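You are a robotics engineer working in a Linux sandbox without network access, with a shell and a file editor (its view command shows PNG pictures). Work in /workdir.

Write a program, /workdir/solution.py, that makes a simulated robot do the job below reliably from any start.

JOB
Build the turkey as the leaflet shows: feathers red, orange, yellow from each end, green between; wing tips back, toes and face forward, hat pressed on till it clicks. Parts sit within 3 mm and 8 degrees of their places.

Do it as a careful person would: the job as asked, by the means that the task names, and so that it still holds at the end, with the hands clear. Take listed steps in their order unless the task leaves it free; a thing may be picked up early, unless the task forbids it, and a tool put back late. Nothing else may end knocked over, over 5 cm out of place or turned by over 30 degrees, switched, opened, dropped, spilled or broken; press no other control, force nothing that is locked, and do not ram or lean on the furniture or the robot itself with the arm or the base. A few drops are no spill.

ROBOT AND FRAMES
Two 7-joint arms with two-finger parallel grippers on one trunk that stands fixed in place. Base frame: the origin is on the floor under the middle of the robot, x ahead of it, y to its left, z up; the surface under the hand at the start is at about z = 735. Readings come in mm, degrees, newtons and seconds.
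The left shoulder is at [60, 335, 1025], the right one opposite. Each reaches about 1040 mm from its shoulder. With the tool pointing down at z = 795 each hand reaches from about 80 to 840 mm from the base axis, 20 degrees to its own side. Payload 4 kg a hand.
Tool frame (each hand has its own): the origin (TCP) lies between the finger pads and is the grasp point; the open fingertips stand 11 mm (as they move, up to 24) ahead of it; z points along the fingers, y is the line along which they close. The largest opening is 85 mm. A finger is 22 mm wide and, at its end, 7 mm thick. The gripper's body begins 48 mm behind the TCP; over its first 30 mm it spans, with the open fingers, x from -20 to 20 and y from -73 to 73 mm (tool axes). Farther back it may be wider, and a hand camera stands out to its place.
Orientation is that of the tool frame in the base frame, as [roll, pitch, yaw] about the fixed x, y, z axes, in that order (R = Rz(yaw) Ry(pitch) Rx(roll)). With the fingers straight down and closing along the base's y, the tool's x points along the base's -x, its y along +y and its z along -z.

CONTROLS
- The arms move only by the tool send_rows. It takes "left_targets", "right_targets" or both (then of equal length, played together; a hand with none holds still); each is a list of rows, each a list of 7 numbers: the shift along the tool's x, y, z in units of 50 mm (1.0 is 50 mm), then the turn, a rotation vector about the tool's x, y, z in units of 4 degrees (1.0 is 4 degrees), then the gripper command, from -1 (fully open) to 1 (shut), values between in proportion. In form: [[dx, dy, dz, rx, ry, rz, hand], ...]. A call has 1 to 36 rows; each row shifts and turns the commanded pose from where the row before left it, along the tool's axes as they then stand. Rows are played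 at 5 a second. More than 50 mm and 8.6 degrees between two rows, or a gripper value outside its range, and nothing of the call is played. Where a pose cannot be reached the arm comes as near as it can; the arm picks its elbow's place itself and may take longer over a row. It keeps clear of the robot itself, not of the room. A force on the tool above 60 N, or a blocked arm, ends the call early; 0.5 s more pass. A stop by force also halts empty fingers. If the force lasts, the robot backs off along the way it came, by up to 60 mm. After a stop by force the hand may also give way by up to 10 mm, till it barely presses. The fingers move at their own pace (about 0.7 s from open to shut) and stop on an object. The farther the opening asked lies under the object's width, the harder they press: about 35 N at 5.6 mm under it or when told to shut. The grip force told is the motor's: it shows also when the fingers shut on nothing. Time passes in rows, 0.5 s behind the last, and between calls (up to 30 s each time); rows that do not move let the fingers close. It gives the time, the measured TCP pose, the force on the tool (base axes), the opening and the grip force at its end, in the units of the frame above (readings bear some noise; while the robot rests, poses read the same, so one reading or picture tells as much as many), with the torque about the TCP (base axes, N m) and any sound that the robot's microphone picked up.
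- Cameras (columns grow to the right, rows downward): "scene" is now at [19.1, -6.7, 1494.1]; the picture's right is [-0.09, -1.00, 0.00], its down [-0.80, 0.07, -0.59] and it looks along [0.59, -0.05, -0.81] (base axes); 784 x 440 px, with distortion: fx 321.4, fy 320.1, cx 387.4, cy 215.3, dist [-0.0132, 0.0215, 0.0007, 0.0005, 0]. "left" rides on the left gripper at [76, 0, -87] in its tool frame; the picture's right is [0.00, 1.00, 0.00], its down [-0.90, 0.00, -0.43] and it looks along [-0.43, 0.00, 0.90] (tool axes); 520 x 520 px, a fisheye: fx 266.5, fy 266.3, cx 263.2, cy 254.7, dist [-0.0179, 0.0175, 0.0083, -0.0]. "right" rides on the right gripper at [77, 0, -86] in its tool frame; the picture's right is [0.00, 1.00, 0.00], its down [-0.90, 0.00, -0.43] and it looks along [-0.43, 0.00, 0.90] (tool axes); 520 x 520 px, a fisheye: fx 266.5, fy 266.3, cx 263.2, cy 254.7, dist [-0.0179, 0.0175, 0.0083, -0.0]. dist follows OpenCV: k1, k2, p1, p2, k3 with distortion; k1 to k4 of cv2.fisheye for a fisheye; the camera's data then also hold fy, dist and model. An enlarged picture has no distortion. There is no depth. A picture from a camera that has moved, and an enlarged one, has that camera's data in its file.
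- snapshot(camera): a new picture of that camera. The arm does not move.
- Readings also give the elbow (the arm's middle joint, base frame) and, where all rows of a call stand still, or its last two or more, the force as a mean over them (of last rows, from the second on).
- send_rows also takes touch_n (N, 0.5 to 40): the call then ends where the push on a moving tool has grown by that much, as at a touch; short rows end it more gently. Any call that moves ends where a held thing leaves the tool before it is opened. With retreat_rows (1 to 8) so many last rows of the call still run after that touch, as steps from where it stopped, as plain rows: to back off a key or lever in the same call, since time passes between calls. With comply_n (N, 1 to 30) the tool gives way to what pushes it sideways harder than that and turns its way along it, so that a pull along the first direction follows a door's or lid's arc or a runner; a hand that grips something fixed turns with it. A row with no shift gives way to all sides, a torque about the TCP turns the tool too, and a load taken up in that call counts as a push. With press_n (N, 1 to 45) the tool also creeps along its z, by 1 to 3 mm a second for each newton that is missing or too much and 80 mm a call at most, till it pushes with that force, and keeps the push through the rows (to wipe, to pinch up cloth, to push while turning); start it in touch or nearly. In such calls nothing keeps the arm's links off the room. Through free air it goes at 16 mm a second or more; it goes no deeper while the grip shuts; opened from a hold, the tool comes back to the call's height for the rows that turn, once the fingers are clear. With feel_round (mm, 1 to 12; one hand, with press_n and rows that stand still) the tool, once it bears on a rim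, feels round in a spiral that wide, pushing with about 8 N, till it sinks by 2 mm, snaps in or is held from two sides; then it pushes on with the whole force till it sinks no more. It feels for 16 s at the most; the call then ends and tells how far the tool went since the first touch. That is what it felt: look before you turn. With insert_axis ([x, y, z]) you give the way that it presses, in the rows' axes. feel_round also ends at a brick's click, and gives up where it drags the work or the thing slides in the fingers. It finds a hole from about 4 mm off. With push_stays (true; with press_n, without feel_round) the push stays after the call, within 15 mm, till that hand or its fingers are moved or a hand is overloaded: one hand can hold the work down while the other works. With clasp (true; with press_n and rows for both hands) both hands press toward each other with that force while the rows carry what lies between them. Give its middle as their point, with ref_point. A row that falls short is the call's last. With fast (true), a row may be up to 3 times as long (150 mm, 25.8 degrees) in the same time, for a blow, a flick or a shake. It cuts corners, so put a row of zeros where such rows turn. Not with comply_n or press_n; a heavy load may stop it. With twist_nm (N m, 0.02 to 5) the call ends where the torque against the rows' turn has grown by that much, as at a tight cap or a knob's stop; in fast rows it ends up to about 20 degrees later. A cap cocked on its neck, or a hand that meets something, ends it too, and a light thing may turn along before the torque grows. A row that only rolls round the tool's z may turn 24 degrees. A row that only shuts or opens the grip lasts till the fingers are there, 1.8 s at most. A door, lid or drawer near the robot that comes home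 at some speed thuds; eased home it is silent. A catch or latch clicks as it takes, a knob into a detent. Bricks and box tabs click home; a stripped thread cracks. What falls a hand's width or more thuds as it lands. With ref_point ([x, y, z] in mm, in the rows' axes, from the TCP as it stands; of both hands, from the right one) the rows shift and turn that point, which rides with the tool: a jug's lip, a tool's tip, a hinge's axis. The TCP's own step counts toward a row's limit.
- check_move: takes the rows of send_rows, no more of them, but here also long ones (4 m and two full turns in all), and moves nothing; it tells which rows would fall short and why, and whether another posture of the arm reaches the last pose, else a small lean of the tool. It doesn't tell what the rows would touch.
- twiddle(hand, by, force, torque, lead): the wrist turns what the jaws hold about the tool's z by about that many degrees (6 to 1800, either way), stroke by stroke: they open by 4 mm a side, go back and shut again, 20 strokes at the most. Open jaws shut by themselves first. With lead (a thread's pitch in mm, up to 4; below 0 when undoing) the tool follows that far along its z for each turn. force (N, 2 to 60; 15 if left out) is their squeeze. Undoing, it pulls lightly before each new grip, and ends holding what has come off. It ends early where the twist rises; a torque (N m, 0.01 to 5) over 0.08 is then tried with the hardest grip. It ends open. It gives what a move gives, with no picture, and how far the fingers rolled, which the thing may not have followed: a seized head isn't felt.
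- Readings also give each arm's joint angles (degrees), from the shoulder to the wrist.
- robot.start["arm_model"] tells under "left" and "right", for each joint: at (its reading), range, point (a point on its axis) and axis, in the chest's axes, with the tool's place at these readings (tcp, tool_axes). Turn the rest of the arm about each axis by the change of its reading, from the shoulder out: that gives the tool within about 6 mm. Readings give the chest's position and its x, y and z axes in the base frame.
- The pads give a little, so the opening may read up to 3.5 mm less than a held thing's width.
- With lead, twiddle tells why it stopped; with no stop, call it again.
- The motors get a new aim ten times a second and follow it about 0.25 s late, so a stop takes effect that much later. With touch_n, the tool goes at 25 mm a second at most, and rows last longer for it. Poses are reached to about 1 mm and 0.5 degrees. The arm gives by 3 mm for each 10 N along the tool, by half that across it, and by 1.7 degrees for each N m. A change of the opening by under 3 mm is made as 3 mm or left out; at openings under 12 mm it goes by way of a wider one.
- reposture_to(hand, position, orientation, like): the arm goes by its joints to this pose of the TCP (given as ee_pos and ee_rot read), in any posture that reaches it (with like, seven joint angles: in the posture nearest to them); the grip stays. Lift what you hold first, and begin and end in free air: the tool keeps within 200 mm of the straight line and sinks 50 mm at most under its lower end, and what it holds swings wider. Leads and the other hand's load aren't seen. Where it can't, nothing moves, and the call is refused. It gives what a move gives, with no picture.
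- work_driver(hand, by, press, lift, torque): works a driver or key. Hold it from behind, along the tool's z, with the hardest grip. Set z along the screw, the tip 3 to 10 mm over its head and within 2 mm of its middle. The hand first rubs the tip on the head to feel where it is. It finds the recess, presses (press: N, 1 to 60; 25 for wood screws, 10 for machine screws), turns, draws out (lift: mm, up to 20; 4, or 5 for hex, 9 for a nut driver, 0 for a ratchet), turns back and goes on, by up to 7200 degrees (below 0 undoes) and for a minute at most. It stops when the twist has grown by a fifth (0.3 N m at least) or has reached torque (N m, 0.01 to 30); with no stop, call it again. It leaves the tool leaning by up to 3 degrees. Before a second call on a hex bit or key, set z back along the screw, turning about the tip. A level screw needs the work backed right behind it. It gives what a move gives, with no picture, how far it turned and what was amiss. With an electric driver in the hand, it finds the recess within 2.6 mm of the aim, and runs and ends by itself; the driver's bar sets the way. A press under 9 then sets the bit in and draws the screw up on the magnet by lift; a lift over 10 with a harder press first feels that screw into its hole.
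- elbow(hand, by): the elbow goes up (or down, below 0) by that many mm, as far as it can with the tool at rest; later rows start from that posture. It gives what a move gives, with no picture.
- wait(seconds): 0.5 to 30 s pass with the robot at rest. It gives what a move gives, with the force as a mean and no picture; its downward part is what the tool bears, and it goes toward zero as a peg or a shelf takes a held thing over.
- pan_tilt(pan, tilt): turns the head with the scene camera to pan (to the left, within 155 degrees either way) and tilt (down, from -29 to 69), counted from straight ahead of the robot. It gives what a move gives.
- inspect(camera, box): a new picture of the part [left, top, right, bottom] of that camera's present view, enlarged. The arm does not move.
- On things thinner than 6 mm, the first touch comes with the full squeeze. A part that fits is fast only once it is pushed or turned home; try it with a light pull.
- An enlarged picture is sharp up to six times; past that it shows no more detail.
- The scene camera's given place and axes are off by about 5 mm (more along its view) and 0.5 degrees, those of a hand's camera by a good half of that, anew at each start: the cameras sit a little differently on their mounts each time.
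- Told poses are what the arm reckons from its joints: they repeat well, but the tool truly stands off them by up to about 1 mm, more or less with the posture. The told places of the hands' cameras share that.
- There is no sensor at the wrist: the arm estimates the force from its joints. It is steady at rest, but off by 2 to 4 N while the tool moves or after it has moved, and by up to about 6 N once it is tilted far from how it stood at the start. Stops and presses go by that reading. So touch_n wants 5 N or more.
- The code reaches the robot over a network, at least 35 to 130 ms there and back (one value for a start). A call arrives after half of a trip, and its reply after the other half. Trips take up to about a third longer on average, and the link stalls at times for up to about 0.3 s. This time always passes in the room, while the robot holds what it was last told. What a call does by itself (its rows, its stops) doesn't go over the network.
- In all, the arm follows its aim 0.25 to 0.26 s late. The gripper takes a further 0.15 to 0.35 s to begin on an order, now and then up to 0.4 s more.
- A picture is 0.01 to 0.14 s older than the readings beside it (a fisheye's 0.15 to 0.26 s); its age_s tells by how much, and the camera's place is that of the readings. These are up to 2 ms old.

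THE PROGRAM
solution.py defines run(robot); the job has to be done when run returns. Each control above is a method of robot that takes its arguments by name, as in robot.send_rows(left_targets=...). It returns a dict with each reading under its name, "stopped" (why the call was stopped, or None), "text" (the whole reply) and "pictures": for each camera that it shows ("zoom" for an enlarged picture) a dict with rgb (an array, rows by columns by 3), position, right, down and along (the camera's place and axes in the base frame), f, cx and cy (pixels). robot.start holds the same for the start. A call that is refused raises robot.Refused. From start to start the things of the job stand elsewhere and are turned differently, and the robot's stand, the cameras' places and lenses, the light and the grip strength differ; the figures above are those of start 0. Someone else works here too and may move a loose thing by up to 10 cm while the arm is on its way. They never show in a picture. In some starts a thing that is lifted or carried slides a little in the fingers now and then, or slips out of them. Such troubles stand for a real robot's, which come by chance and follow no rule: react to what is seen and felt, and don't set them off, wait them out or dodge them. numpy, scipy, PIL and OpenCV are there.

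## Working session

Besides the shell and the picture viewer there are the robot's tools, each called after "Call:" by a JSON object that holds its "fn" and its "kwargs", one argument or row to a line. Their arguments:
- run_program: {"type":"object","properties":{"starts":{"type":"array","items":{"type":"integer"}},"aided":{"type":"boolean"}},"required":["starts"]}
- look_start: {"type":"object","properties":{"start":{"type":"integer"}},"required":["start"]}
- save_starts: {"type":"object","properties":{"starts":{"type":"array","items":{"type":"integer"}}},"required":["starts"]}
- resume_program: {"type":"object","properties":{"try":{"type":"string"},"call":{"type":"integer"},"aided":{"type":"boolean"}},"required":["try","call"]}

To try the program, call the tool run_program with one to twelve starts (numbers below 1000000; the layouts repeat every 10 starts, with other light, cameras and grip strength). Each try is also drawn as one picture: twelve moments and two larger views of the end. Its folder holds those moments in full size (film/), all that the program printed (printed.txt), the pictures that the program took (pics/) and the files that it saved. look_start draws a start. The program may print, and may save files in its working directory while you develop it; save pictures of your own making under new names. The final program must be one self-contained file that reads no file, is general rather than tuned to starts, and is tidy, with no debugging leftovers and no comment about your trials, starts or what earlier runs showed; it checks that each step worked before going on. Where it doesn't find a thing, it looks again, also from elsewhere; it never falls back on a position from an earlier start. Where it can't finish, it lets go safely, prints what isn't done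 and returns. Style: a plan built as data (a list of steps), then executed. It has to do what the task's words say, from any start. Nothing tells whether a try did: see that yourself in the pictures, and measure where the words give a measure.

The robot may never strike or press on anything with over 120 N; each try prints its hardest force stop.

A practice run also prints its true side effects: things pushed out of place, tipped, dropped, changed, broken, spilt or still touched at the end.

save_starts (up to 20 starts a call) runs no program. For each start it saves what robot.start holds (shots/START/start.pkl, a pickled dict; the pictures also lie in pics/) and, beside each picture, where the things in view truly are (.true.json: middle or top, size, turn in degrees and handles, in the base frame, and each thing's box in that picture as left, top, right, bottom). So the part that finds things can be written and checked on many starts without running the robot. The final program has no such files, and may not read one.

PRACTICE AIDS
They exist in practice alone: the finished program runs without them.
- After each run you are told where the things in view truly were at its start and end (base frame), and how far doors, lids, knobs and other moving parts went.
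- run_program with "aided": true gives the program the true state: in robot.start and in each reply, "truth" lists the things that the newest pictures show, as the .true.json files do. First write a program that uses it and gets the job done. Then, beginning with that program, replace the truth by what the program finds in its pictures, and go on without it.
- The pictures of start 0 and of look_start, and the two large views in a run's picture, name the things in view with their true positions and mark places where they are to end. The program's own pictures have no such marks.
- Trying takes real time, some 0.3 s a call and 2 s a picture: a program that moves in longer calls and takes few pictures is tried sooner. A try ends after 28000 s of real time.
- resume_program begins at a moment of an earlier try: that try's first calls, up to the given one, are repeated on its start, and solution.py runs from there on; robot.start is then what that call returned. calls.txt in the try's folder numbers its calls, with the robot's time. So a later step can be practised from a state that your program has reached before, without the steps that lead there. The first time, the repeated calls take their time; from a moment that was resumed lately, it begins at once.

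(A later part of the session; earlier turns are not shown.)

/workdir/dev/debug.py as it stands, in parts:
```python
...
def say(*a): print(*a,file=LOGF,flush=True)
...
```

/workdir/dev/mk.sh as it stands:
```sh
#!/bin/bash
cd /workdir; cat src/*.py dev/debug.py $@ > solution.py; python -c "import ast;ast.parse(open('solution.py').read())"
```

```bash
cd /workdir && cat src/e_arm.py
```

```text
# ----------------------------------------------------------------------------- the arms

DOWN = np.diag([-1.0, 1.0, -1.0, 1.0])
ROW_SHIFT, ROW_TURN, ROWS_PER_CALL, FULL_WIDTH = 50.0, 4.0, 36, 85.0


class Setback(Exception):
    """Something did not go as planned."""


class Missing(Exception):
    """A part can't be found, so the work can't go on."""


class Cornered(Setback):
    """An arm's joints have come to the ends of their ranges."""


class Lost(Setback):
    """A part is no longer where it was thought to be."""

    def __init__(self, part, what):
        super().__init__(f"the {part.kind.name} {what}")
        self.part = part


def tool_pose(position, azimuth, lean=(0.0, 0.0)):
    """The tool pointing down, turned about the vertical, then leant by a level rotation vector."""
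    return shift(*position) @ turn(*lean) @ turn(z=azimuth) @ DOWN


def azimuth_and_lean(pose):
    axis = np.cross(-UP, pose[:3, 2])
    lean = unit(axis) * math.degrees(math.atan2(norm(axis), -pose[2, 2]))
    return heading(turn(*-lean) @ pose @ DOWN), lean[:2]


def fingertip(width):
    """How far the fingertips stand ahead of the TCP at this opening."""
    return math.sqrt(57.1 ** 2 - (width / 2 - 5.5) ** 2) - 32.9


@functools.cache
def gripper_boxes(width):
    """Boxes that hold the gripper and the wrist, as low and high corners in the tool frame; pads first."""
    tip, inner = fingertip(width), width / 2
    finger = np.array([[(-11, inner, tip - 37.5), (11, inner + 7, tip)],
                       [(-8, inner + 7, tip - 38), (8, inner + 13.5, tip - 6)],
                       [(-14, inner + 1, tip - 48), (14, inner + 14.5, tip - 38)],
                       [(-14, inner + 14, tip - 62), (14, inner + 33, tip - 41.5)],
                       [(-19.5, min(inner + 1, 30), -100), (19.5, max(inner + 15, 22), tip - 46)],
                       [(-15, 20, -100), (15, min(inner + 52, 74), tip - 58)]])
    fixed = [[(-20, -42, -100), (20, 42, -48)], [(30, -15, -118), (100, 15, -82)], [(35, -46, -172), (73, 46, -138)],
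             [(-46, -46, -360), (46, 46, -170)], [(-53, -17, -121), (-31, 17, -83.5)],
             *([(-x, -y, -170), (x, y, -96)] for x, y in ((39, 20), (33, 33), (20, 39)))]
    fingers = np.stack([finger, np.sort(finger * (1, -1, 1), 1)], 1).reshape(-1, 2, 3)
    return np.concatenate([fingers, fixed])


@functools.cache
def gripper_kinds(width):
    """The finger pads, modelled closely enough to be matched, their holders, and the rest of the hand."""
    tip = fingertip(width)
    outline = mirrored([(10.9, tip - 37.2), (10.9, tip - 5), (10.2, tip - 2.5), (8.4, tip - 0.7), (5.9, tip)])
    pads = [moved(slab(outline, 6.5, "black"), shift(y=side * (width + 6.5) / 2)) for side in (-1, 1)]
    pads += [moved(patch(rectangle(33.2, 5.2, 20.6 - tip, side * (width + 7.8) / 2), 10.9, "steel"), turn(y=90))
             for side in (-1, 1)]
    holders = [box(low, high, "black") for low, high in gripper_boxes(width)[2:4]]
    rest = [box(low, high, "any") for low, high in gripper_boxes(width)[4:]]
    return Kind("pads", Mesh(pads), "steel"), Kind("holders", Mesh(holders), "black"), Kind("hand", Mesh(rest), "any")


@functools.cache
def limb_kind(length):
    return Kind("limb", Mesh([lathe([(50, -30), (50, length + 30)], "any", 8)]), "any")


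def limb(start, end):
    pose = shift(*start)
    pose[:3, :3] = Rotation.align_vectors([end - start], [Z])[0].as_matrix()
    return Thing(limb_kind(round(norm(end - start), -1)), pose)


@dataclass
class Load:
    """A part in the jaws: its pose in the tool frame, the width held, and by what angle it may sit askew."""
    part: Thing
    grip: np.ndarray
    width: float
    skew: float


class Arm:
    """One arm with its gripper and camera."""

    def __init__(self, link, side):
        self.link, self.side = link, side
        self.outward = 1.0 if side == "left" else -1.0
        model = link.reply["arm_model"][side]
        joints = np.array(model["point"]) + link.reply["chest position"]
        self.shoulder = np.r_[joints[0, :2], joints[1, 2]]
        self.upper, self.fore = norm(joints[3] - self.shoulder), norm(joints[5] - joints[3])
        self.hand = norm(np.subtract(model["tcp"], model["point"][5]))
        self.opening, self.load = FULL_WIDTH, None
        self.park = tool_pose((290.0, 540.0 * self.outward, 1040.0), 110.0 * self.outward)

    @property
    def pose(self):
        pose = shift(*self.link.reply[f"{self.side}_ee_pos"])
        pose[:3, :3] = Rotation.from_euler("xyz", self.link.reply[f"{self.side}_ee_rot"], degrees=True).as_matrix()
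        return pose

    @property
    def width(self):
        return self.link.reply[f"{self.side}_width"]

    @property
    def force(self):
        return np.array(self.link.reply[f"{self.side}_contact_force"])

    @property
    def parked(self):
        return norm(difference(self.pose, self.park)) < 20

    @property
    def gripper(self):
        """The gripper, as things that hide others or are in their way."""
        return [Thing(kind, self.pose) for kind in gripper_kinds(round(2 * max(self.width, 0)) / 2)]

    @property
    def shape(self):
        """The whole arm, as things that hide others."""
        elbow = np.array(self.link.reply[f"{self.side}_elbow"])
        return [limb(self.shoulder, elbow), limb(elbow, self.wrist(self.pose))] + self.gripper

    @property
    def flipped(self):
        """Whether the wrist is bent the other way than the planning takes it to be."""
        return self.link.reply[f"{self.side}_joint angles"][5] < 0

    def wrist(self, poses):
        return poses[..., :3, 3] - self.hand * poses[..., :3, 2]

    def posture(self, poses):
        """Reach from shoulder to wrist, bend of the wrist and roll of the last joint, elbow up and out."""
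        along, span = poses[..., :3, 2], self.wrist(poses) - self.shoulder
        reach, ahead = norm(span), unit(span)
        upward = unit(UP - ahead * ahead[..., 2:])
        aside = 0.96 * upward + 0.28 * self.outward * np.cross(upward, ahead)
        base = (reach ** 2 + self.upper ** 2 - self.fore ** 2) / (2 * reach)
        height = np.sqrt(np.maximum(self.upper ** 2 - base ** 2, 0))
        forearm = unit(span - ahead * base[..., None] - aside * height[..., None])
        hinge = np.cross(along, forearm)
        roll = np.arctan2((hinge * poses[..., :3, 0]).sum(-1), (hinge * poses[..., :3, 1]).sum(-1))
        return reach, np.degrees(np.arccos(np.clip((forearm * along).sum(-1), -1, 1))), np.degrees(roll)

    def slack(self, poses):
        """How far the arm is from the ends of its range, in degrees or the like; below 0 is out of reach."""
        reach, bend, roll = self.posture(poses)
        forward = self.wrist(poses)[..., 0] - self.shoulder[0]
        return np.min([(718 - reach) / 3, (reach - 290) / 3, (forward - 180) / 3,
                       bend - 20, 108 - bend, 162 - abs(roll)], 0)

    def glide(self, start, end, pace=1.0):
        """The poses of the rows from start to end, gathering and losing speed gently."""
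        (azimuth, lean), (last_azimuth, last_lean) = azimuth_and_lean(start), azimuth_and_lean(end)
        unroll = self.posture(start)[2] - self.posture(end)[2]
        spin = unroll + wrap(last_azimuth - azimuth - unroll)
        way = end[:3, 3] - start[:3, 3]
        effort = max(norm(way) / 45, math.hypot(spin, norm(last_lean - lean)) / 7.5) / pace
        speeds = [0.35]
        while sum(speeds) < effort:
            speeds = [min(0.35 * (1 + min(k, len(speeds) - k)), 1.0) for k in range(len(speeds) + 1)]
        return [tool_pose(start[:3, 3] + way * s, azimuth + spin * s, lean + (last_lean - lean) * s)
                for s in np.cumsum(speeds) / sum(speeds)]

    def play(self, poses, **options):
        """Sends the rows that lead through these poses; returns why they were cut short, if they were."""
        scale = [ROW_SHIFT] * 3 + [ROW_TURN] * 3
        grip = 1 - 2 * float(np.clip(self.opening, 0, FULL_WIDTH)) / FULL_WIDTH
        rows = [[*(difference(a, b) / scale).tolist(), grip] for a, b in zip([self.pose] + poses, poses)]
        for first in range(0, len(rows), ROWS_PER_CALL):
            self.link.call("send_rows", **{f"{self.side}_targets": rows[first:first + ROWS_PER_CALL]}, **options)
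            if self.link.reply["stopped"]:
                break
        stopped = self.link.reply["stopped"]
        if self.load:
            self.load.part.pose = self.pose @ self.load.grip
            if stopped and "left the tool" in stopped:
                self.link.call("wait", seconds=1)
            if self.width < self.load.width - 4:
                part, self.load = self.load.part, None
                raise Lost(part, "slipped out of the fingers")
        return stopped

    def move(self, *goals, pace=1.0, **options):
        """Glides through the goals. After a push the arm's aim is off, so it may need a second go at the last."""
        for stations in (goals, goals[-1:]):
            poses = [self.pose]
            for goal in stations:
                poses += self.glide(poses[-1], goal, pace) + [goal]
            stopped = self.play(poses[1:] + [goals[-1]] * 2, **options)
            if norm(difference(self.pose, goals[-1])) < 2.5:
                return
            if stopped or norm(self.force) > 14:
                raise Setback(f"the {self.side} arm met something")
        if norm(difference(self.pose, goals[-1])) > 5:
            raise Cornered(f"the {self.side} arm fell short")

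    def open_to(self, width):
        self.opening = width
        self.play([self.pose] * 2)


class Link:
    """The robot, its latest readings, and the number of clicks that it has heard."""

    def __init__(self, robot):
        self.robot, self.reply, self.clicks = robot, dict(robot.start), 0

    def call(self, control, **arguments):
        try:
            self.reply.update(getattr(self.robot, control)(**arguments))
        except self.robot.Refused as reason:
            raise Setback(f"{control} was refused: {reason}") from reason
        self.clicks += bool(re.search(r"heard:.*(snap|click)", self.reply["text"]))
        return self.reply
```

```bash
cd /workdir && cat src/i_bench.py
```

```text
# ----------------------------------------------------------------------------- what is where

GLIMPSED, SEEN, SURE = 0.12, 0.25, 0.4
LIFT, STANDOFF = 25.0, 14.0
KIT = [step.kind for step in PLAN]
SEARCH_ORDER = [LOG, BLOCK, BODY, HEAD, HAT, FOOT, BEAD, WING, COLLAR, *FEATHERS.values()]


def yaws_of(kind, rest, step=12):
    """Turns about the vertical that cover all the looks of a part that lies this way up."""
    return np.arange(0, 360 / sum((rest @ twin)[2] @ rest[2] > 0.999 for twin in kind.twins), step)


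def upright_poses(kind, spot):
    return [standing(kind, np.eye(4), yaw, spot, TABLE) for yaw in yaws_of(kind, np.eye(4))]


class Bench:
    """What is known of the table: the mat, the leaflet, the rack, the loose parts and the built ones."""

    def __init__(self, plain):
        self.mat = mat_outline(plain, TABLE)
        poses = [standing(LEAFLET, np.eye(4), yaw, self.mat.mean(0) + (180, 0), TABLE) for yaw in range(-110, -69, 4)]
        _, self.leaflet = recognise(LEAFLET, [plain], poses, [], 280)
        self.rack, self.loose, self.built, self.clicked = [], [], {}, set()
        self.site, self.last_loss = None, np.r_[self.mat.mean(0), TABLE]

    @property
    def things(self):
        return [self.leaflet] + self.rack[:1] + self.loose + self.turkey

    @property
    def turkey(self):
        return list(self.built.values())

    def without(self, *parts):
        return [thing for thing in self.things if thing not in parts]

    def missing(self, kind):
        return KIT.count(kind) - sum(thing.kind is kind for thing in self.things)

    def forget(self, part):
        self.last_loss = part.middle
        self.rack, self.loose = ([thing for thing in things if thing is not part] for things in (self.rack, self.loose))

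    # --- finding things

    def on_mat(self, points):
        return inside_by(self.mat, points) > 8

    def any_poses(self, kind, spot):
        """All the ways a part could lie at a spot: on the table, or on the log or the rack if they are there."""
        floors = [TABLE] + [TABLE + top for thing in self.things for base, top in ((LOG, LOG_TOP), (RACK, RACK_TOP))
                            if thing.kind is base and norm(thing.cloud[:, :2] - spot[:2]).min() < 15]
        return [standing(kind, rest, yaw, spot, floor)
                for floor in floors for rest, _ in kind.rests for yaw in yaws_of(kind, rest)]

    def homes(self, kind, things):
        """The seats and slots into which a part may have fallen, if none of the things is in them."""
        poses = [self.seat_of(step) for step in PLAN if step.kind is kind and step.host in self.built]
        if kind in FEATHERS.values():
            poses += [rack.pose @ shift(x, y, RACK_FLOOR) for rack in self.rack[:1] for x, y in RACK_SLOTS]
        return [pose for pose in poses if all(norm(thing.pose[:3, 3] - pose[:3, 3]) > 4 for thing in things)]

    def possible(self, part, things):
        """Whether a part could lie like this: resting with nothing reaching into it, or on a peg or in a hole."""
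        planes = ConvexHull(part.kind.mesh.vertices).equations
        depth = (apply(inverse(part.pose), clouds(things)) @ planes[:, :3].T + planes[:, 3]).max(1)
        rests = abs(part.cloud[:, 2].min() - TABLE) < 4 or depth.min() < 3
        return bool(rests and (depth < -2.5).sum() < 6 or self.step_under(part)
                    or any(norm(home[:3, 3] - part.pose[:3, 3]) < 6 for home in self.homes(part.kind, things)))

    def matches(self, guess, views, arm):
        """The rated ways in which a part may lie near a guess: leaning like it, at rest, or in a seat or slot."""
        kind, things = guess.kind, self.without(guess)
        homes = [pose for pose in self.homes(kind, things) if norm(Thing(kind, pose).middle - guess.middle) < 35]
        found = [recognise(kind, views, [guess.pose], things + arm, 15, may_lean=True),
                 *(recognise(kind, views, [pose], things + arm, 4) for pose in homes),
                 *(recognise(kind, views, self.any_poses(kind, guess.middle), things + arm, 30, 8, may_lean)
                   for may_lean in (False, True))]
        return [match for match in found if self.possible(match[1], things)]

    def best_of(self, matches, least):
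        """The things that are rated high enough and are not yet known, best first."""
        chosen = []
        for rating, thing in sorted(matches, key=lambda match: -match[0]):
            twins = [other for other in self.things if other.kind is thing.kind]
            if rating > least and all(norm(thing.middle - other.middle) > 10 for other in chosen + twins):
                chosen.append(thing)
        return chosen

    def standing_ones(self, kind, view, count):
        """The best matches for a part that stands upright anywhere on the mat."""
        spots = sightings(kind, view, self.things, TABLE, self.on_mat, count + 3)
        return self.best_of([recognise(kind, [view], upright_poses(kind, spot), self.things, 0.7 * kind.mesh.radius)
                             for spot in spots], SEEN)[:count]

    def guesses(self, kind, view, hand):
        """Whatever may be the part, lying in any way, best first."""
        scene = self.things + hand
        matches = [recognise(kind, [view], [pose], scene, 8) for pose in self.homes(kind, self.things)]
        for spot in sightings(kind, view, scene, TABLE, self.on_mat, 4, on_things=True):
            matches.append(recognise(kind, [view], self.any_poses(kind, spot), scene, 0.7 * kind.mesh.radius + 5))
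        return self.best_of([match for match in matches if self.possible(match[1], self.things)], GLIMPSED)

    def find_rack(self, view):
        """Adds the rack and the feathers in it, told apart by their hues."""
        for full in self.standing_ones(FULL_RACK, view, 1):
            feathers = [Thing(FEATHERS["orange"], full.pose @ shift(x, y, RACK_FLOOR)) for x, y in RACK_SLOTS]
            hues = [hue_of(feather, view, feathers) for feather in feathers]
            colours = sorted(FEATHER_COLOURS, key=list(FEATHERS).index)
            feathers = [Thing(FEATHERS[colour], feathers[index].pose) for index, colour in zip(np.argsort(hues), colours)]
            self.rack = [Thing(RACK, full.pose)] + feathers
            self.loose += feathers

    def search(self, view):
        """Adds the parts that stand in view and are not yet known."""
        for kind in SEARCH_ORDER:
            if kind is BLOCK and not self.rack:
                self.find_rack(view)
            if self.missing(kind) and kind not in FEATHERS.values():
                self.loose += self.standing_ones(kind, view, self.missing(kind))

    def review(self, view):
        """Follows whatever has been pushed or moved since it was last seen."""
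        for group in filter(None, (self.turkey, self.rack)):
            whole, scene = joined(group), self.without(*group)
            rating, seen = recognise(whole.kind, [view], [whole.pose], scene, 15)
            if rating < SURE:
                rating, seen = recognise(whole.kind, [view], upright_poses(whole.kind, whole.middle), scene, 130)
            if rating > SEEN and max(gap(whole.kind, whole.pose, seen.pose)) > 6:
                for thing in group:
                    thing.pose = seen.pose @ inverse(whole.pose) @ thing.pose
        for part in [part for part in self.loose if part not in self.rack and part.upright]:
            if recognise(part.kind, [view], [part.pose], self.without(part), 12)[0] < SEEN:
                self.loose.remove(part)
                self.loose += self.standing_ones(part.kind, view, 1) or [part]

    # --- the turkey

    def seat_of(self, step):
        return self.built[step.host].pose @ step.seat

    def misfit(self, part, step):
        """How far a part is short of its seat, how far beside it, and by what angle it is turned from it."""
        seat = self.seat_of(step) @ nudge(step.sag)
        off = difference(seat, part.kind.nearest(part.pose, seat))
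        return -off[:3] @ step.push, norm(np.cross(off[:3], step.push)), norm(off[3:])

    def step_under(self, part):
        """The open step on whose peg or in whose hole a loose part sits, if any."""
        for step in PLAN:
            if step.kind is part.kind and step.host in self.built and step.name not in self.built:
                short, beside, _ = self.misfit(part, step)
                if beside < 6 and -12 < short < step.depth + 2:
                    return step
        return None

    def way_out(self, part):
        """The shift that frees a loose part: off its peg or out of its hole if it is on one, else up."""
        if step := self.step_under(part):
            return self.seat_of(step)[:3, :3] @ step.push * (self.misfit(part, step)[0] - step.depth - STANDOFF)
        return UP * LIFT

    def carried_by(self, name):
        """A built part and all that sits on it."""
        return [self.built[name]] + [thing for step in PLAN if step.host == name and step.name in self.built
                                     for thing in self.carried_by(step.name)]

    def turkey_plays(self):
        """How the log may have slid, and each built part within its seat; the parts start out square in their seats."""
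        plays = []
        for step in PLAN:
            if step.name in self.built:
                thing = self.built[step.name]
                if step.host:
                    thing.pose = self.seat_of(step) @ nudge(step.sag)
                spread = (0.4, 0.4, 0.3, 0.5, 0.7, 1.5) if step.host else (2, 2, 0.6, 0.15, 0.15, 2)
                plays.append(Play(self.carried_by(step.name), thing.pose, spread))
        return plays

    # --- making room

    def in_the_way(self, site):
        """The things that the turkey would cover or hem in at this site."""
        def crowded(thing):
            x, y, _ = apply(inverse(site), thing.cloud).T
            return min(np.hypot(x, y).min() - 120, np.hypot(np.maximum(abs(x) - 125, 0), y - SLOT_Y).min() - 70) < 0
        return [thing for thing in self.things if thing.kind is not LOG and crowded(thing)]

    def choose_site(self):
        """Where to build: within easy reach of both arms, with little in the way, facing just past the head."""
        def site_at(x, y):
            return shift(x, y, TABLE) @ turn(z=math.degrees(math.atan2(y, x)) - 105)

        def cost(site):
            blocking = sum(1 if thing in self.loose else 20 for thing in self.in_the_way(site))
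            tall = clouds(thing for thing in self.things if thing.kind in (RACK, BLOCK))
            tail = apply(site, [(x, SLOT_Y, 0) for x in (-125, 0, 125)])
            nearness = np.maximum(150 - norm(tall[:, None, :2] - tail[:, :2]).min(initial=150), 0) / 20
            return blocking + nearness + (norm(site[:2, 3] - (430, -20)) / 90) ** 2

        sites = [site_at(x, y) for x in range(390, 531, 20) for y in range(-110, 91, 20)]
        self.site = min(sites, key=lambda site: cost(site) + max(100 - inside_by(self.mat, site[:2, 3]), 0))

    def free_spot(self, part, arms):
        """An open spot on the mat, within easy reach of these arms and not far from the part."""
        spots = np.array(list(itertools.product(range(300, 760, 25), range(-650, 500, 25))), float)
        turkey = apply(self.site, [(x, SLOT_Y, 0) for x in range(-125, 126, 25)] + level(circle(84), 0))
        others = np.r_[clouds(self.without(part))[::5, :2], turkey[:, :2]]
        space = np.minimum(cKDTree(others).query(spots)[0], inside_by(self.mat, spots) + 20) - part.kind.mesh.radius
        reach = np.array([norm(spots - arm.shoulder[:2]) for arm in arms])
        cost = np.maximum(90 - space, 0) / 10 + np.maximum(reach.max(0) - 600, 0) / 15 + np.maximum(400 - reach.min(0), 0) / 15
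        return spots[(cost + norm(spots - part.middle[:2]) / 300).argmin()]
```

```bash
cd /workdir && cat > dev/x_chaos.py <<'EOF'

MOST_SETBACKS=14
_run2=run
def run(robot):
    rng=np.random.default_rng(int(abs(robot.start['left_ee_pos'][0]*10))+SEED)
    for n in rng.choice(NAMES,COUNT,replace=False): CHAOS[str(n)]=float(rng.uniform(0.25,0.7))
    say('chaos',CHAOS)
    _run2(robot)
EOF
cat > dev/x_1.py <<'EOF'
SEED=1;COUNT=4;NAMES=['tail block','feather 1','feather 7','feather 2','feather 3','right foot','left foot']
EOF
dev/mk.sh dev/x_chaos.py dev/x_1.py; cat dev/lg.sh
```

```text
#!/bin/bash
# dev/lg.sh RUN_startS pattern before after
grep -B${3:-4} -A${4:-4} -m${5:-3} -E "$2" /workdir/runs/$1/log.txt | grep -vE "talock|take off|^review|^inspect" | sed -E "s/ real=[0-9]+//; s/\['(run|work|do|_run).*//; s/stopped=stopped in //; s/; the commanded.*//" | cut -c1-165
```

Call:
{"fn": "run_program", "kwargs": {
  "starts": [10,13]
}}

```text
start 10: the program ran to its end; ended at 1517 s after 498 calls; force stops 0; side effects: none; picture: runs/024_start10/film.png
truly, at the start (base frame, mm): log slice middle [613.0, -93.0, 768.0], turned -92.0 degrees; tail block middle [709.0, 172.0, 789.0], turned -75.0 degrees; tail feather middle [567.0, 117.0, 788.0], turned -109.0 degrees; tail feather middle [613.0, 77.0, 788.0], turned -109.0 degrees; tail feather middle [552.0, 75.0, 788.0], turned -109.0 degrees; tail feather middle [598.0, 36.0, 788.0], turned -109.0 degrees; tail feather middle [641.0, 161.0, 788.0], turned -109.0 degrees; tail feather middle [581.0, 158.0, 788.0], turned -109.0 degrees; tail feather middle [627.0, 119.0, 788.0], turned -109.0 degrees; turkey foot middle [670.0, -230.0, 740.0], turned 65.0 degrees; leg bead middle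 [904.0, -368.0, 744.0], turned 94.0 degrees; turkey wing middle [526.0, -227.0, 751.0], turned 126.0 degrees; turkey foot middle [707.0, -429.0, 740.0], turned -26.0 degrees; leg bead middle [466.0, -225.0, 744.0], turned -2.0 degrees; turkey wing middle [635.0, -283.0, 751.0], turned -18.0 degrees; turkey body middle [433.0, -39.0, 774.0], turned 108.0 degrees
truly, at the end (base frame, mm): log slice middle [390.0, 30.0, 768.0], turned -100.0 degrees; tail block middle [435.0, 23.0, 799.0], turned 80.0 degrees; tail feather middle [420.0, -58.0, 831.0], turned 80.0 degrees; tail feather middle [612.0, 77.0, 788.0], turned -109.0 degrees; tail feather middle [552.0, 75.0, 788.0], turned -109.0 degrees; tail feather middle [598.0, 36.0, 788.0], turned -109.0 degrees; tail feather middle [641.0, 161.0, 788.0], turned -109.0 degrees; tail feather middle [581.0, 158.0, 788.0], turned -109.0 degrees; tail feather middle [598.0, 68.0, 767.0], turned -104.0 degrees; turkey foot middle [670.0, -230.0, 740.0], turned 65.0 degrees; leg bead middle [904.0, -368.0, 744.0], turned 94.0 degrees; turkey wing middle [526.0, -227.0, 751.0], turned 126.0 degrees; turkey foot middle [707.0, -429.0, 740.0], turned -26.0 degrees; leg bead middle [466.0, -225.0, 744.0], turned -2.0 degrees; turkey wing middle [635.0, -283.0, 751.0], turned -18.0 degrees; turkey body middle [426.0, -502.0, 774.0], turned 107.0 degrees
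Setback: the tail block was dropped on purpose.
Setback: the red feather was dropped on purpose.
Setback: the red feather can't be got at where it lies.
Setback: the red feather can't be got at where it lies.
Setback: the red feather can't be got at where it lies.
Setback: the red feather can't be got at where it lies.
Setback: the red feather can't be got at where it lies.
Setback: the red feather can't be got at where it lies.
Setback: the red feather can't be got at where it lies.
Setback: the red feather can't be got at where it lies.
Setback: the red feather can't be got at where it lies.
Setback: the red feather can't be got at where it lies.
Setback: the red feather can't be got at where it lies.
Setback: the red feather can't be got at where it lies.
Not done: feather 7, feather 2, feather 6, feather 3, feather 5, feather 4, right foot, left foot, right bead, left bead, body, right wing, left wing, collar, head, hat.

start 13: the program ran to its end; ended at 488 s after 177 calls; force stops 0; side effects: none; picture: runs/024_start13/film.png
truly, at the start (base frame, mm): log slice middle [630.0, 51.0, 768.0], turned -85.0 degrees; tail block middle [717.0, 340.0, 789.0], turned -83.0 degrees; tail feather middle [586.0, 251.0, 788.0], turned -74.0 degrees; tail feather middle [646.0, 245.0, 788.0], turned -74.0 degrees; tail feather middle [598.0, 208.0, 788.0], turned -74.0 degrees; tail feather middle [658.0, 202.0, 788.0], turned -74.0 degrees; tail feather middle [622.0, 329.0, 788.0], turned -74.0 degrees; tail feather middle [574.0, 293.0, 788.0], turned -74.0 degrees; tail feather middle [634.0, 287.0, 788.0], turned -74.0 degrees; turkey foot middle [707.0, -242.0, 740.0], turned 76.0 degrees; leg bead middle [858.0, -145.0, 744.0],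 turned 132.0 degrees; turkey wing middle [466.0, 20.0, 751.0], turned -153.0 degrees; turkey foot middle [803.0, -236.0, 740.0], turned 166.0 degrees; leg bead middle [607.0, -257.0, 744.0], turned -143.0 degrees; turkey wing middle [551.0, -274.0, 751.0], turned 118.0 degrees; turkey body middle [737.0, -367.0, 774.0], turned -147.0 degrees
truly, at the end (base frame, mm): log slice middle [391.0, -50.0, 768.0], turned -112.0 degrees; tail block middle [848.0, 534.0, 789.0], turned -122.0 degrees; tail feather middle [584.0, 250.0, 788.0], turned -75.0 degrees; tail feather middle [644.0, 243.0, 788.0], turned -75.0 degrees; tail feather middle [596.0, 207.0, 788.0], turned -75.0 degrees; tail feather middle [653.0, 200.0, 788.0], turned -75.0 degrees; tail feather middle [621.0, 328.0, 788.0], turned -75.0 degrees; tail feather middle [573.0, 292.0, 788.0], turned -75.0 degrees; tail feather middle [633.0, 286.0, 788.0], turned -75.0 degrees; turkey foot middle [707.0, -242.0, 740.0], turned 76.0 degrees; leg bead middle [858.0, -145.0, 744.0], turned 132.0 degrees; turkey wing middle [349.0, 150.0, 751.0], turned -155.0 degrees; turkey foot middle [803.0, -236.0, 740.0], turned 166.0 degrees; leg bead middle [607.0, -257.0, 744.0], turned -143.0 degrees; turkey wing middle [551.0, -274.0, 751.0], turned 118.0 degrees; turkey body middle [737.0, -367.0, 774.0], turned -147.0 degrees
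Setback: the tail block was dropped on purpose.
Stopped: the tail block is nowhere to be seen.
Not done: tail block, feather 1, feather 7, feather 2, feather 6, feather 3, feather 5, feather 4, right foot, left foot, right bead, left bead, body, right wing, left wing, collar, head, hat.
```

```bash
cd /workdir && dev/lg.sh 024_start13 "CHAOS" 6 30 1; echo; dev/lg.sh 024_start10 "CHAOS" 2 26 2
```

```text
  push short=-0.0 F=[ 1.8  1.  -0.7] w=42.0 off=[ 0.2  0.   0.1  0.   0.2 -0.2]
  locate v6 log slice (390,-50,735 h-112) moved [ 0.3  0.  -0.1] 0deg s=0.87 r=0.63 
== tail block call 44 t=101
 leg tail block (720,327,735 h96) -> tail block l c=0.8 w=24 (719,328,825 az-84 ln5) (433,-68,835 az68 ln5) cpu=0 call 44
  locate v7 tail block (717,340,735 h97) moved [-2.2 12.4 -0. ] 1deg s=0.83 r=0.73 
CHAOS drop at (656,252,949 az-128 ln3)
SETBACK the tail block was dropped on purpose call 52 t=122 
RECOVER call 52 t=122
 guesses v 9 tail block [] call 64 t=133
 guesses v 10 tail block [] call 66 t=141
 guesses v 11 tail block [] call 68 t=150
 guesses v 12 tail block [] call 70 t=156
 guesses v 13 tail block [] call 72 t=162
 guesses v 14 tail block [] call 74 t=170
 guesses v 15 tail block [] call 76 t=175
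 guesses v 16 tail block [] call 79 t=186
 guesses v 17 tail block [] call 81 t=194
 guesses v 18 tail block [] call 83 t=203
 guesses v 19 tail block [] call 86 t=215
 guesses v 20 tail block ['(437,-47,780 h76 t56)'] call 89 t=227
 examine v 21 tail block (437,-47,780 h76 t56) -> None 0.07 call 94 t=245
 guesses v 22 tail block [] call 96 t=250
 guesses v 23 tail block [] call 98 t=255
 guesses v 24 tail block [] call 100 t=260
 guesses v 25 tail block [] call 102 t=266
 guesses v 26 tail block [] call 104 t=272
 guesses v 27 tail block [] call 107 t=282
 guesses v 28 tail block [] call 110 t=292
 guesses v 29 tail block [] call 112 t=296
 guesses v 30 tail block [] call 114 t=302
 guesses v 31 tail block [] call 116 t=310
 guesses v 32 tail block [] call 118 t=314
== tail block call 118 t=314
 guesses v 33 tail block [] call 123 t=317
 guesses v 34 tail block [] call 125 t=324

  locate v7 tail block (710,171,735 h105) moved [-2.5  1.3 -0. ] 1deg s=0.83 r=0.75 
CHAOS drop at (660,145,970 az-112 ln6)
    call 52 send_rows stopped=None ['heard: thud']
SETBACK the tail block was dropped on purpose call 52 t=132 
RECOVER call 52 t=132
 guesses v 9 tail block ['(886,367,747 h31 t90)'] call 64 t=144
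 examine v 10 tail block (886,367,747 h31 t90) -> (880,373,747 h31 t90) 0.59 call 68 t=160
== tail block call 68 t=160
 leg tail block (880,373,747 h31 t90) -> (478,-127,747 h120 t90) l c=10.5 w=56 (875,380,763 az-57 ln36) (471,-131,763 az30 ln35) cpu=4 call 68
  locate v11 tail block (883,370,746 h30 t90) moved [ 2.4 -3.2 -0.8] 1deg s=0.57 r=0.63 
  measure v12 part [-2.6  0.1  4.1  3.   7.3  0.4] s=0.50/0.00
  push short=-0.4 F=[1.  1.4 0.5] w=56.3 off=[ 0.3 -0.5  0.3 -0.  -0.1  0.1]
 leg tail block (478,-127,747 h120 t90) -> tail block lr c=1.1 w=56 (481,-126,760 az30 ln0) (435,21,835 az-100 ln0) cpu=1 call 84
  locate v13 tail block (474,-130,745 h121 t89) moved [-4.5 -2.8 -1.3] 1deg s=0.68 r=0.66 
  HANDOVER (525,-58,837 az-90 ln25) (525,-142,863 az0 ln65)
  measure v14 part [-2.1 -0.3 -0.8  0.4  1.5  0.6] s=0.62/0.50
  measure v15 part [ 0.7 -0.6 -0.8 -0.3 -0.9 -0.2] s=0.65/0.27/0.59
  measure v16 part [-1.6 -0.2  2.5 -0.3  0.8  0.3] s=0.69/0.70 log [ 0.2 -0.5  0.3 -0.4] s=0.83/0.81
  push short=-0.2 F=[ 1.8 -0.2  0.3] w=24.1 off=[ 0.4  0.3  0.2 -0.3 -0.1 -0. ]
  measure v17 part [ 0.6 -0.9 -0.1 -0.4  0.  -0.1] s=0.81/0.78 log [ 0.1 -0.3  0.2  0.1] s=0.83/0.81
  misfit [-0.4  0.2  0.1]
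== feather 1 call 116 t=284
 leg red feather (567,116,740 h-110) -> feather 1 r c=3.4 w=6 (566,113,818 az-110 ln20) (414,-84,848 az79 ln46) cpu=2 call 116
  locate v18 red feather (567,117,740 h-109) moved [-0.6  0.4 -0. ] 1deg s=0.82 r=0.00 
--
  locate v22 red feather (627,119,740 h-109) moved [-0.1 -0.6 -0. ] 1deg s=0.78 r=0.00 
CHAOS drop at (606,127,922 az-131 ln26)
SETBACK the red feather was dropped on purpose call 144 t=350 
RECOVER call 144 t=350
 guesses v 25 red feather ['(617,75,735 h67)'] call 164 t=390
 examine v 26 red feather (617,75,735 h67) -> None 0.28 call 168 t=400
 guesses v 27 red feather ['(585,21,762 h75 t82)'] call 170 t=404
 examine v 28 red feather (585,21,762 h75 t82) -> (609,113,762 h-95 t81) 0.52 call 174 t=417
== feather 7 call 174 t=417
 no leg red feather (609,113,762 h-95 t81) cpu=29
SETBACK the red feather can't be got at where it lies call 174 t=417 
RECOVER call 174 t=417
 guesses v 31 red feather ['(617,75,735 h67)'] call 193 t=486
 examine v 32 red feather (617,75,735 h67) -> None 0.19 call 197 t=495
 guesses v 33 red feather ['(608,114,762 h-104 t82)'] call 199 t=500
 examine v 34 red feather (608,114,762 h-104 t82) -> (609,113,763 h-95 t81) 0.51 call 203 t=514
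== feather 7 call 203 t=514
 no leg red feather (609,113,763 h-95 t81) cpu=28
SETBACK the red feather can't be got at where it lies call 203 t=514 
RECOVER call 203 t=514
```

View /workdir/runs/024_start13/film.png

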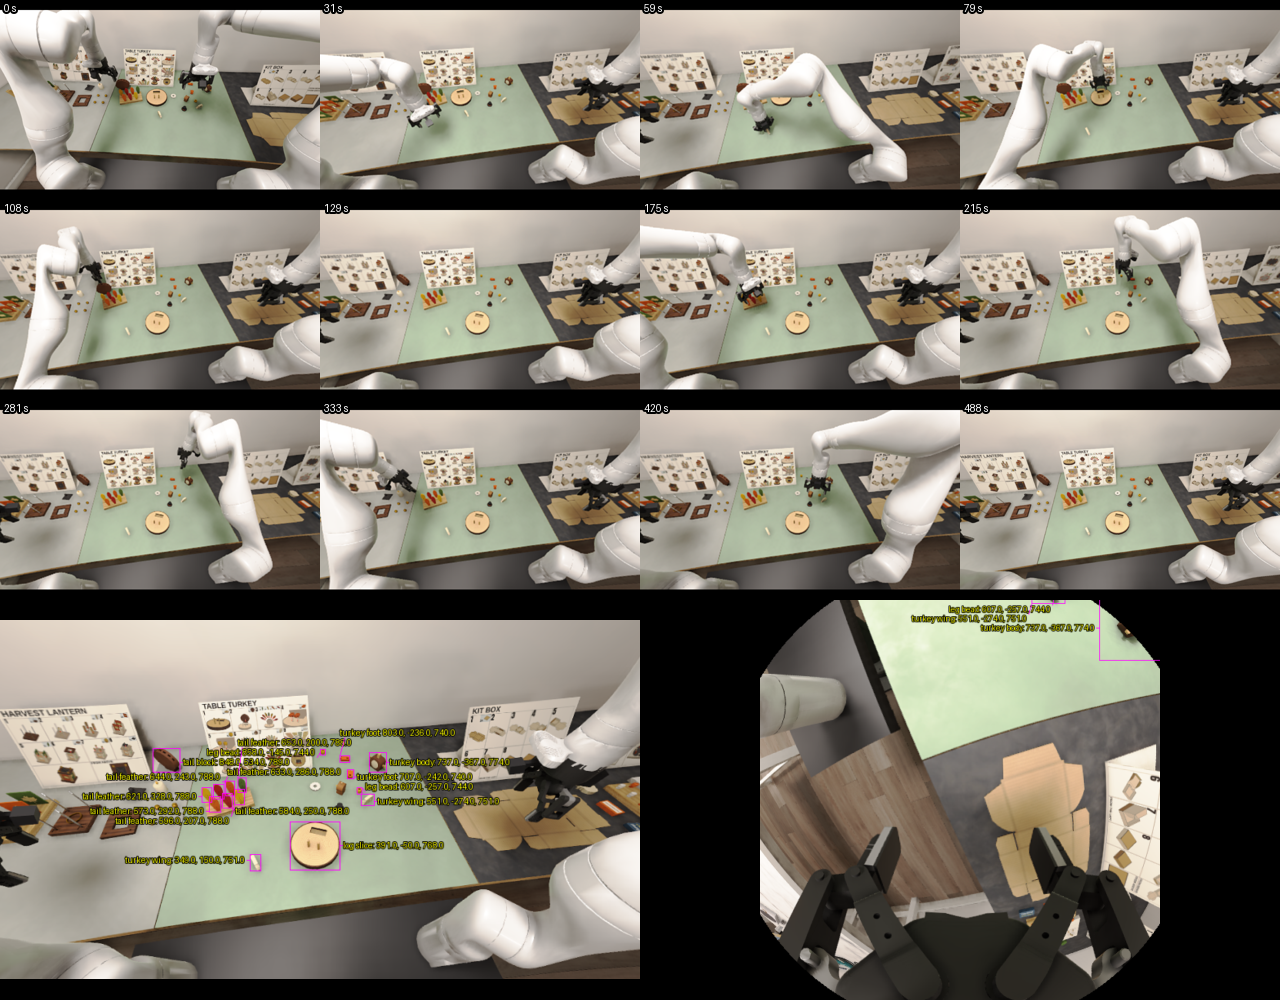

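```bash
cd /workdir && for d in runs/01[5-9]_* runs/02[0-3]_*; do [ -f $d/log.txt ] && { n=$(grep -c "slipped out" $d/log.txt); echo -n "$(basename $d):$n "; }; done; echo; grep -h -B3 -A6 "slipped out" runs/01[5-9]_*/log.txt runs/02[0-3]_*/log.txt | grep -E "^ leg|left the tool|slipped out|examine.*-> \(|^--" | sed -E "s/ real=[0-9]+//; s/\['(run|work|do|_run).*//; s/stopped=stopped in //; s/; the commanded.*//; s/ cpu=.*//" | cut -c1-150 | head -90
```

```text
015_start1:0 015_start2:0 015_start3:0 016_start2:1 016_start4:0 017_start0:1 017_start4:0 017_start5:1 017_start6:0 017_start7:0 022_start10:0 022_start13:2 022_start16:1 022_start17:0 022_start18:0 023_start11:1 023_start12:0 023_start14:0 023_start15:1 023_start19:0 023_start28:0 
    call 391 send_rows row 6 (right hand): the held thing left the tool
SETBACK the head slipped out of the fingers call 392 t=880 
--
    call 21 send_rows row 6 (right hand): the held thing left the tool
SETBACK the body slipped out of the fingers call 22 t=53 
 leg log slice (621,-94,735 h-92) -> (390,30,735 h-101) r c=0.4 w=42 (603,-93,783 az178 ln0) (373,33,783 az169 ln0)
--
    call 333 send_rows row 29 (right hand): the held thing left the tool
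SETBACK the wing slipped out of the fingers call 334 t=893 
 leg wing (968,-375,735 h117) -> (650,-362,735 h0) r c=5.3 w=12 (952,-383,763 az27 ln45) (650,-344,763 az-90 ln45)
--
    call 69 send_rows row 6 (left hand): the held thing left the tool
SETBACK the red feather slipped out of the fingers call 70 t=161 
 examine v 14 red feather (598,267,738 h-80 t90) -> (588,265,765 h-80 t106) 0.53 call 94 t=210
--
    call 426 send_rows row 4 (right hand): the held thing left the tool
SETBACK the wing slipped out of the fingers call 427 t=935 
 examine v 79 wing (353,193,741 h-134 t90) -> (349,190,742 h-146 t90) 0.58 call 450 t=991
--
    call 580 send_rows row 23 (right hand): the held thing left the tool
SETBACK the wing slipped out of the fingers call 581 t=1265 
 examine v 101 wing (207,10,741 h35 t90) -> (206,8,741 h107 t90) 0.41 call 606 t=1318
--
    call 418 send_rows row 6 (left hand): the held thing left the tool
SETBACK the collar slipped out of the fingers call 419 t=930 ['recover', 'free_hands', 'put_down', 'travel', 'travel', 'move', 'play']
 examine v 82 collar (578,95,735 h40) -> (575,94,736 h40) 0.75 call 442 t=977
--
    call 38 send_rows row 5 (left hand): the held thing left the tool
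SETBACK the tail block slipped out of the fingers call 39 t=100 
 examine v 8 tail block (822,175,747 h85 t90) -> (819,180,747 h86 t90) 0.66 call 55 t=130
```

```bash
cd /workdir && cat src/f_planning.py
```

```text
# ----------------------------------------------------------------------------- choosing grips and routes

TABLE, HOVER = 735.0, 75.0
PICK_GAPE, RELEASE_GAPE = 14.0, 6.0
LEAST_ROOM = np.array([0.9] * 4 + [1.5] * 8 + [3.0] * 4 + [0.8] + [1.5] * 3)


def room(points, pose, boxes, heed=30.0):
    """The distance from each box, placed at the pose, to the nearest of the points, up to heed."""
    back = inverse(pose).astype(np.float32)
    local, low, high = back[:3, :3] @ points.T + back[:3, 3:], *boxes.transpose(1, 2, 0).astype(np.float32)
    near = local[:, None, ((local > low.min(1)[:, None] - heed) & (local < high.max(1)[:, None] + heed)).all(0)]
    outside = np.maximum(np.maximum(low[..., None] - near, near - high[..., None]), 0)
    return np.sqrt((outside * outside).sum(0).min(1, initial=heed ** 2))


def height(poses, boxes):
    """How far the lowest corner of each box is above the table."""
    return np.minimum(poses[..., None, 2, :3] * boxes[:, 0], poses[..., None, 2, :3] * boxes[:, 1]).sum(-1) \
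        + poses[..., None, 2, 3] - TABLE


def clouds(things):
    return np.concatenate([thing.cloud for thing in things] + [np.zeros((0, 3))]).astype(np.float32)


@dataclass
class Holds:
    """Ways to hold a part: the tool's pose in the part's frame, the jaws' width, and a cost."""
    tools: np.ndarray
    widths: np.ndarray
    costs: np.ndarray


@functools.cache
def holds_of(kind, with_spares=False):
    found = []
    for pinch in kind.pinches + [replace(spare, cost=spare.cost + 1.5) for spare in kind.spares if with_spares]:
        ahead = X if pinch.axis[2] else -Z
        jaws = shift(*pinch.centre)
        jaws[:3, :3] = np.c_[np.cross(pinch.axis, ahead), pinch.axis, ahead]
        for angle, flip, offset, (rank, bite) in itertools.product(pinch.angles, (0, 180), pinch.offsets,
                                                                   enumerate(pinch.bites)):
            tool = jaws @ turn(y=angle) @ turn(z=flip) @ shift(offset, 0, bite - fingertip(pinch.width))
            if room(kind.cloud, tool, gripper_boxes(pinch.width + 1), 1).min() > 0.2:
                found.append((tool, pinch.width, pinch.cost + 0.6 * rank + 0.3 * abs(offset)))
    return Holds(*(np.array(column) for column in zip(*found)))


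class Place:
    """Where a part lies or is to lie, among other things.

    The part comes and goes by the shift way_out; the jaws come and go along their own axis, by gape wider than it.
    """

    def __init__(self, kind, pose, way_out, gape, things):
        self.kind, self.pose, self.way_out, self.gape = kind, pose, way_out, gape
        self.around = clouds(thing for thing in things if norm(thing.middle - pose[:3, 3]) < 300 + thing.kind.mesh.radius)
        self.all = np.r_[self.around, clouds([Thing(kind, pose)])]

    def slack(self, arm, tools):
        return np.min([arm.slack(poses) for poses in (tools, shift(*self.way_out) @ tools, tools @ shift(z=-HOVER))], 0)

    def spare(self, tool, width, opening, least):
        """The room round each box of the gripper, as a multiple of what it needs; stops at one under least."""
        stations = [(self.all, tool @ shift(z=-back), opening) for back in (0, 10, 22, 36, 54, HOVER)]
        stations += [(self.around, shift(*self.way_out * share) @ tool, width) for share in (0, 0.15, 0.3, 0.6, 1)]
        spare = np.full(len(LEAST_ROOM), np.inf)
        for points, pose, jaws in stations:
            spare = np.minimum(spare, room(points, pose, gripper_boxes(jaws), 16) / LEAST_ROOM)
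            if spare.min() < least:
                break
        return spare

    def admits(self, arm, tool, width, opening, least):
        return (self.slack(arm, tool) > -4 and (height(tool, gripper_boxes(width)) > least * LEAST_ROOM).all()
                and self.spare(tool, width, opening, least).min() >= least)


@dataclass
class Grasp:
    """An arm's tool at a pose where the part, at grip in its frame, lies between jaws that shut from opening to width."""
    arm: Arm
    tool: np.ndarray
    grip: np.ndarray
    width: float
    opening: float
    cost: float


class Berth:
    """The tool poses with which an arm can take a part from a place, or put it there, and what each costs.

    With rocks, the jaws may come askew by these angles and straighten the part as they shut.
    Whether a pose clears the things around is only worked out once that pose is wanted.
    """

    def __init__(self, arm, place, holds, front=(0, 0, 0), rocks=(0,)):
        self.arm, self.place, self.holds, self.rocks = arm, place, holds, rocks
        rockings = np.array([shift(z=12) @ turn(rock) @ shift(z=-12) for rock in rocks])
        tools = place.pose @ np.array(place.kind.twins)[:, None] @ holds.tools[:, None, None] @ rockings
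        self.tools = tools.reshape(len(tools), -1, 4, 4)
        self.costs = np.full(self.tools.shape[:2], np.inf)
        self.checked = np.zeros(self.costs.shape, bool)
        leans = np.degrees(np.arccos(np.clip(-self.tools[..., 2, 2], -1, 1)))
        for width in set(holds.widths):
            index = np.nonzero((leans < 65) & (holds.widths == width)[:, None])
            tools = self.tools[index]
            slack = place.slack(arm, tools)
            fits = (slack > 0) & (height(tools, gripper_boxes(width)) > 1.4 * LEAST_ROOM).all(1)
            costs = (leans[index] / 35) ** 2 + 2 * np.exp(-slack.clip(0) / 8) + 4 * np.maximum(-tools[:, :3, 0] @ front, 0)
            self.costs[index] = np.where(fits, costs + abs(np.array(rocks))[index[1] % len(rocks)] / 2, np.inf)

    def opening(self, hold, option):
        askew = abs(self.rocks[option % len(self.rocks)])
        return min(self.holds.widths[hold] + self.place.gape + 0.8 * askew, FULL_WIDTH)

    def settled(self, hold):
        """Whether the cheapest pose of this hold has been checked; if not, it is checked now."""
        option = self.costs[hold].argmin()
        if self.checked[hold, option]:
            return True
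        spare = self.place.spare(self.tools[hold, option], self.holds.widths[hold], self.opening(hold, option), 1)
        self.checked[hold, option] = True
        self.costs[hold, option] += np.inf if spare.min() < 1 else (np.maximum(1 - spare / 4, 0) ** 2).sum()
        return False

    def grasp(self, hold):
        holds, option = self.holds, self.costs[hold].argmin()
        return Grasp(self.arm, self.tools[hold, option], inverse(holds.tools[hold]), holds.widths[hold],
                     self.opening(hold, option), holds.costs[hold] / 2 + self.costs[hold, option])


def cheapest_holds(berths, limit):
    """The holds that suit all the berths at a cost under the limit, cheapest first, and no two alike."""
    holds = berths[0].holds
    totals = holds.costs + sum(berth.costs.min(1) for berth in berths)
    while totals.min() < limit:
        hold = totals.argmin()
        if all(berth.settled(hold) for berth in berths):
            yield hold
            unlike = abs(holds.tools - holds.tools[hold])
            totals[(unlike[:, :3, 3].max(1) < 9) & (unlike[:, :3, :3].max((1, 2)) < 0.2)] = np.inf
        else:
            totals[hold] = holds.costs[hold] + sum(berth.costs[hold].min() for berth in berths)


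def best_hold(*berths, limit=16):
    return next(cheapest_holds(berths, limit), None)


def best_carry(source, target, limit):
    """The two grasps of the cheapest carry from one berth to another, or None."""
    hold = best_hold(target, source, limit=limit)
    return None if hold is None else [source.grasp(hold), target.grasp(hold)]


def cost_of(grasps):
    return sum(grasp.cost for grasp in grasps)


def hands_clear(give, take, relative, least):
    """Whether the taker can come in, and the giver go, with the taker's tool at that pose to the giver's."""
    for (still, moving), pose in (((give, take), relative), ((take, give), inverse(relative))):
        points = clouds(Thing(kind, np.eye(4)) for kind in gripper_kinds(still.width))
        boxes = gripper_boxes(min(moving.width + PICK_GAPE, FULL_WIDTH))
        if any(room(points, pose @ shift(z=-back), boxes, 6).min() < least for back in (0, 15, 35, HOVER)):
            return False
    return True


def meeting(give, take, relative, spot, things):
    """Poses for both tools, as low over the spot as may be, with each arm on its own side; or None."""
    frame, points = shift(*relative[:3, 3] / 2), clouds(things)
    up, across = -unit(Z + relative[:3, 2]), unit(Z - relative[:3, 2])
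    frame[:3, :3] = np.c_[across, np.cross(up, across), up]
    turns = np.array([turn(z=yaw - 90 * give.arm.outward) @ turn(x, y)
                      for yaw in range(-60, 61, 15) for x in range(-45, 46, 15) for y in (-20, 0, 20)])
    for level in range(850, 1010, 30):
        givers = shift(*spot, level) @ turns @ inverse(frame)
        pairs = (give, givers), (take, givers @ relative)
        slack = np.min([grasp.arm.slack(tools @ shift(z=-back)) for grasp, tools in pairs for back in (0, HOVER)], 0)
        slack = np.minimum(slack, 100 * np.min([-tools[:, 2, 2] - 0.3 for _, tools in pairs], 0))
        for best in np.argsort(-slack)[:6]:
            hands = [(tools[best], gripper_boxes(FULL_WIDTH)) for _, tools in pairs]
            if slack[best] > 6 and all(min(room(points, *hand).min(), height(*hand).min()) > 28 for hand in hands):
                return [replace(grasp, tool=tools[best], cost=0.0) for grasp, tools in pairs]
    return None


def best_handover(source, target, spot, things):
    """The four grasps that take a part from one arm's berth to the other's by way of a meeting in the air, or None."""
    gives, takes = ([berth.grasp(hold) for hold in itertools.islice(cheapest_holds([berth], 9), count)]
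                    for berth, count in ((source, 40), (target, 10)))
    for give, take in sorted(itertools.product(gives, takes), key=cost_of):
        for twin in source.place.kind.twins[::math.ceil(len(source.place.kind.twins) / 8)]:
            relative = give.grip @ twin @ inverse(take.grip)
            if -0.6 < relative[2, 2] < 0.4 and hands_clear(give, take, relative, 5):
                if in_the_air := meeting(give, take, relative, spot, things):
                    return [give, *in_the_air, take]
    return None


def within_reach(arm, pose):
    """The pose, drawn in toward the shoulder if the arm is too short for it."""
    for _ in range(40):
        if arm.posture(pose)[0] < 712:
            break
        pose = shift(*5 * unit((arm.shoulder - pose[:3, 3])[:2])) @ pose
    return pose


def route(arm, goal, things):
    """Stations to the goal: straight up, across at the lowest height that clears everything, and straight down.

    Where something overhangs, the tool leaves or arrives along its own axis.
    """
    start, points = arm.pose, clouds(things)
    bodies = [(np.eye(4), gripper_boxes(round(max(arm.width, arm.opening))))]
    if arm.load:
        mesh = arm.load.part.kind.mesh
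        bodies.append((arm.load.grip, np.array([[mesh.middle - mesh.size / 2, mesh.middle + mesh.size / 2]])))

    def space(pose):
        return min(min(room(points, pose @ offset, boxes).min(), height(pose @ offset, boxes).min())
                   for offset, boxes in bodies)

    def free(first, last, pace, least=None):
        if least is None:
            least = min(space(first), space(last))
            least = min(0.6 * least, least - 0.3, 8.0)
        poses = [first] + arm.glide(first, last, pace)
        return arm.slack(np.array(poses)).min() > leeway and all(space(pose) >= least for pose in poses)

    leeway = min(arm.slack(start), arm.slack(goal), 0) - 3
    if norm(difference(start, goal)) < 40 and free(start, goal, 0.2):
        return [goal]
    for leeway, out, back in itertools.product((leeway, leeway - 12), (0, 60), (0, 60)):
        first, last = start @ shift(z=-out), goal @ shift(z=-back)
        for level in np.arange(min(first[2, 3], last[2, 3]), 1120, 20):
            up, over = (within_reach(arm, shift(z=max(level - pose[2, 3], 0)) @ pose) for pose in (first, last))
            if free(up, over, 0.6, 18) and free(first, up, 0.3) and free(over, last, 0.3):
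                stations = [start, first, up, over, last, goal]
                return [b for a, b in zip(stations, stations[1:]) if norm(difference(a, b)) > 1 or b is goal]
    raise Setback(f"there is no free way for the {arm.side} arm")
```

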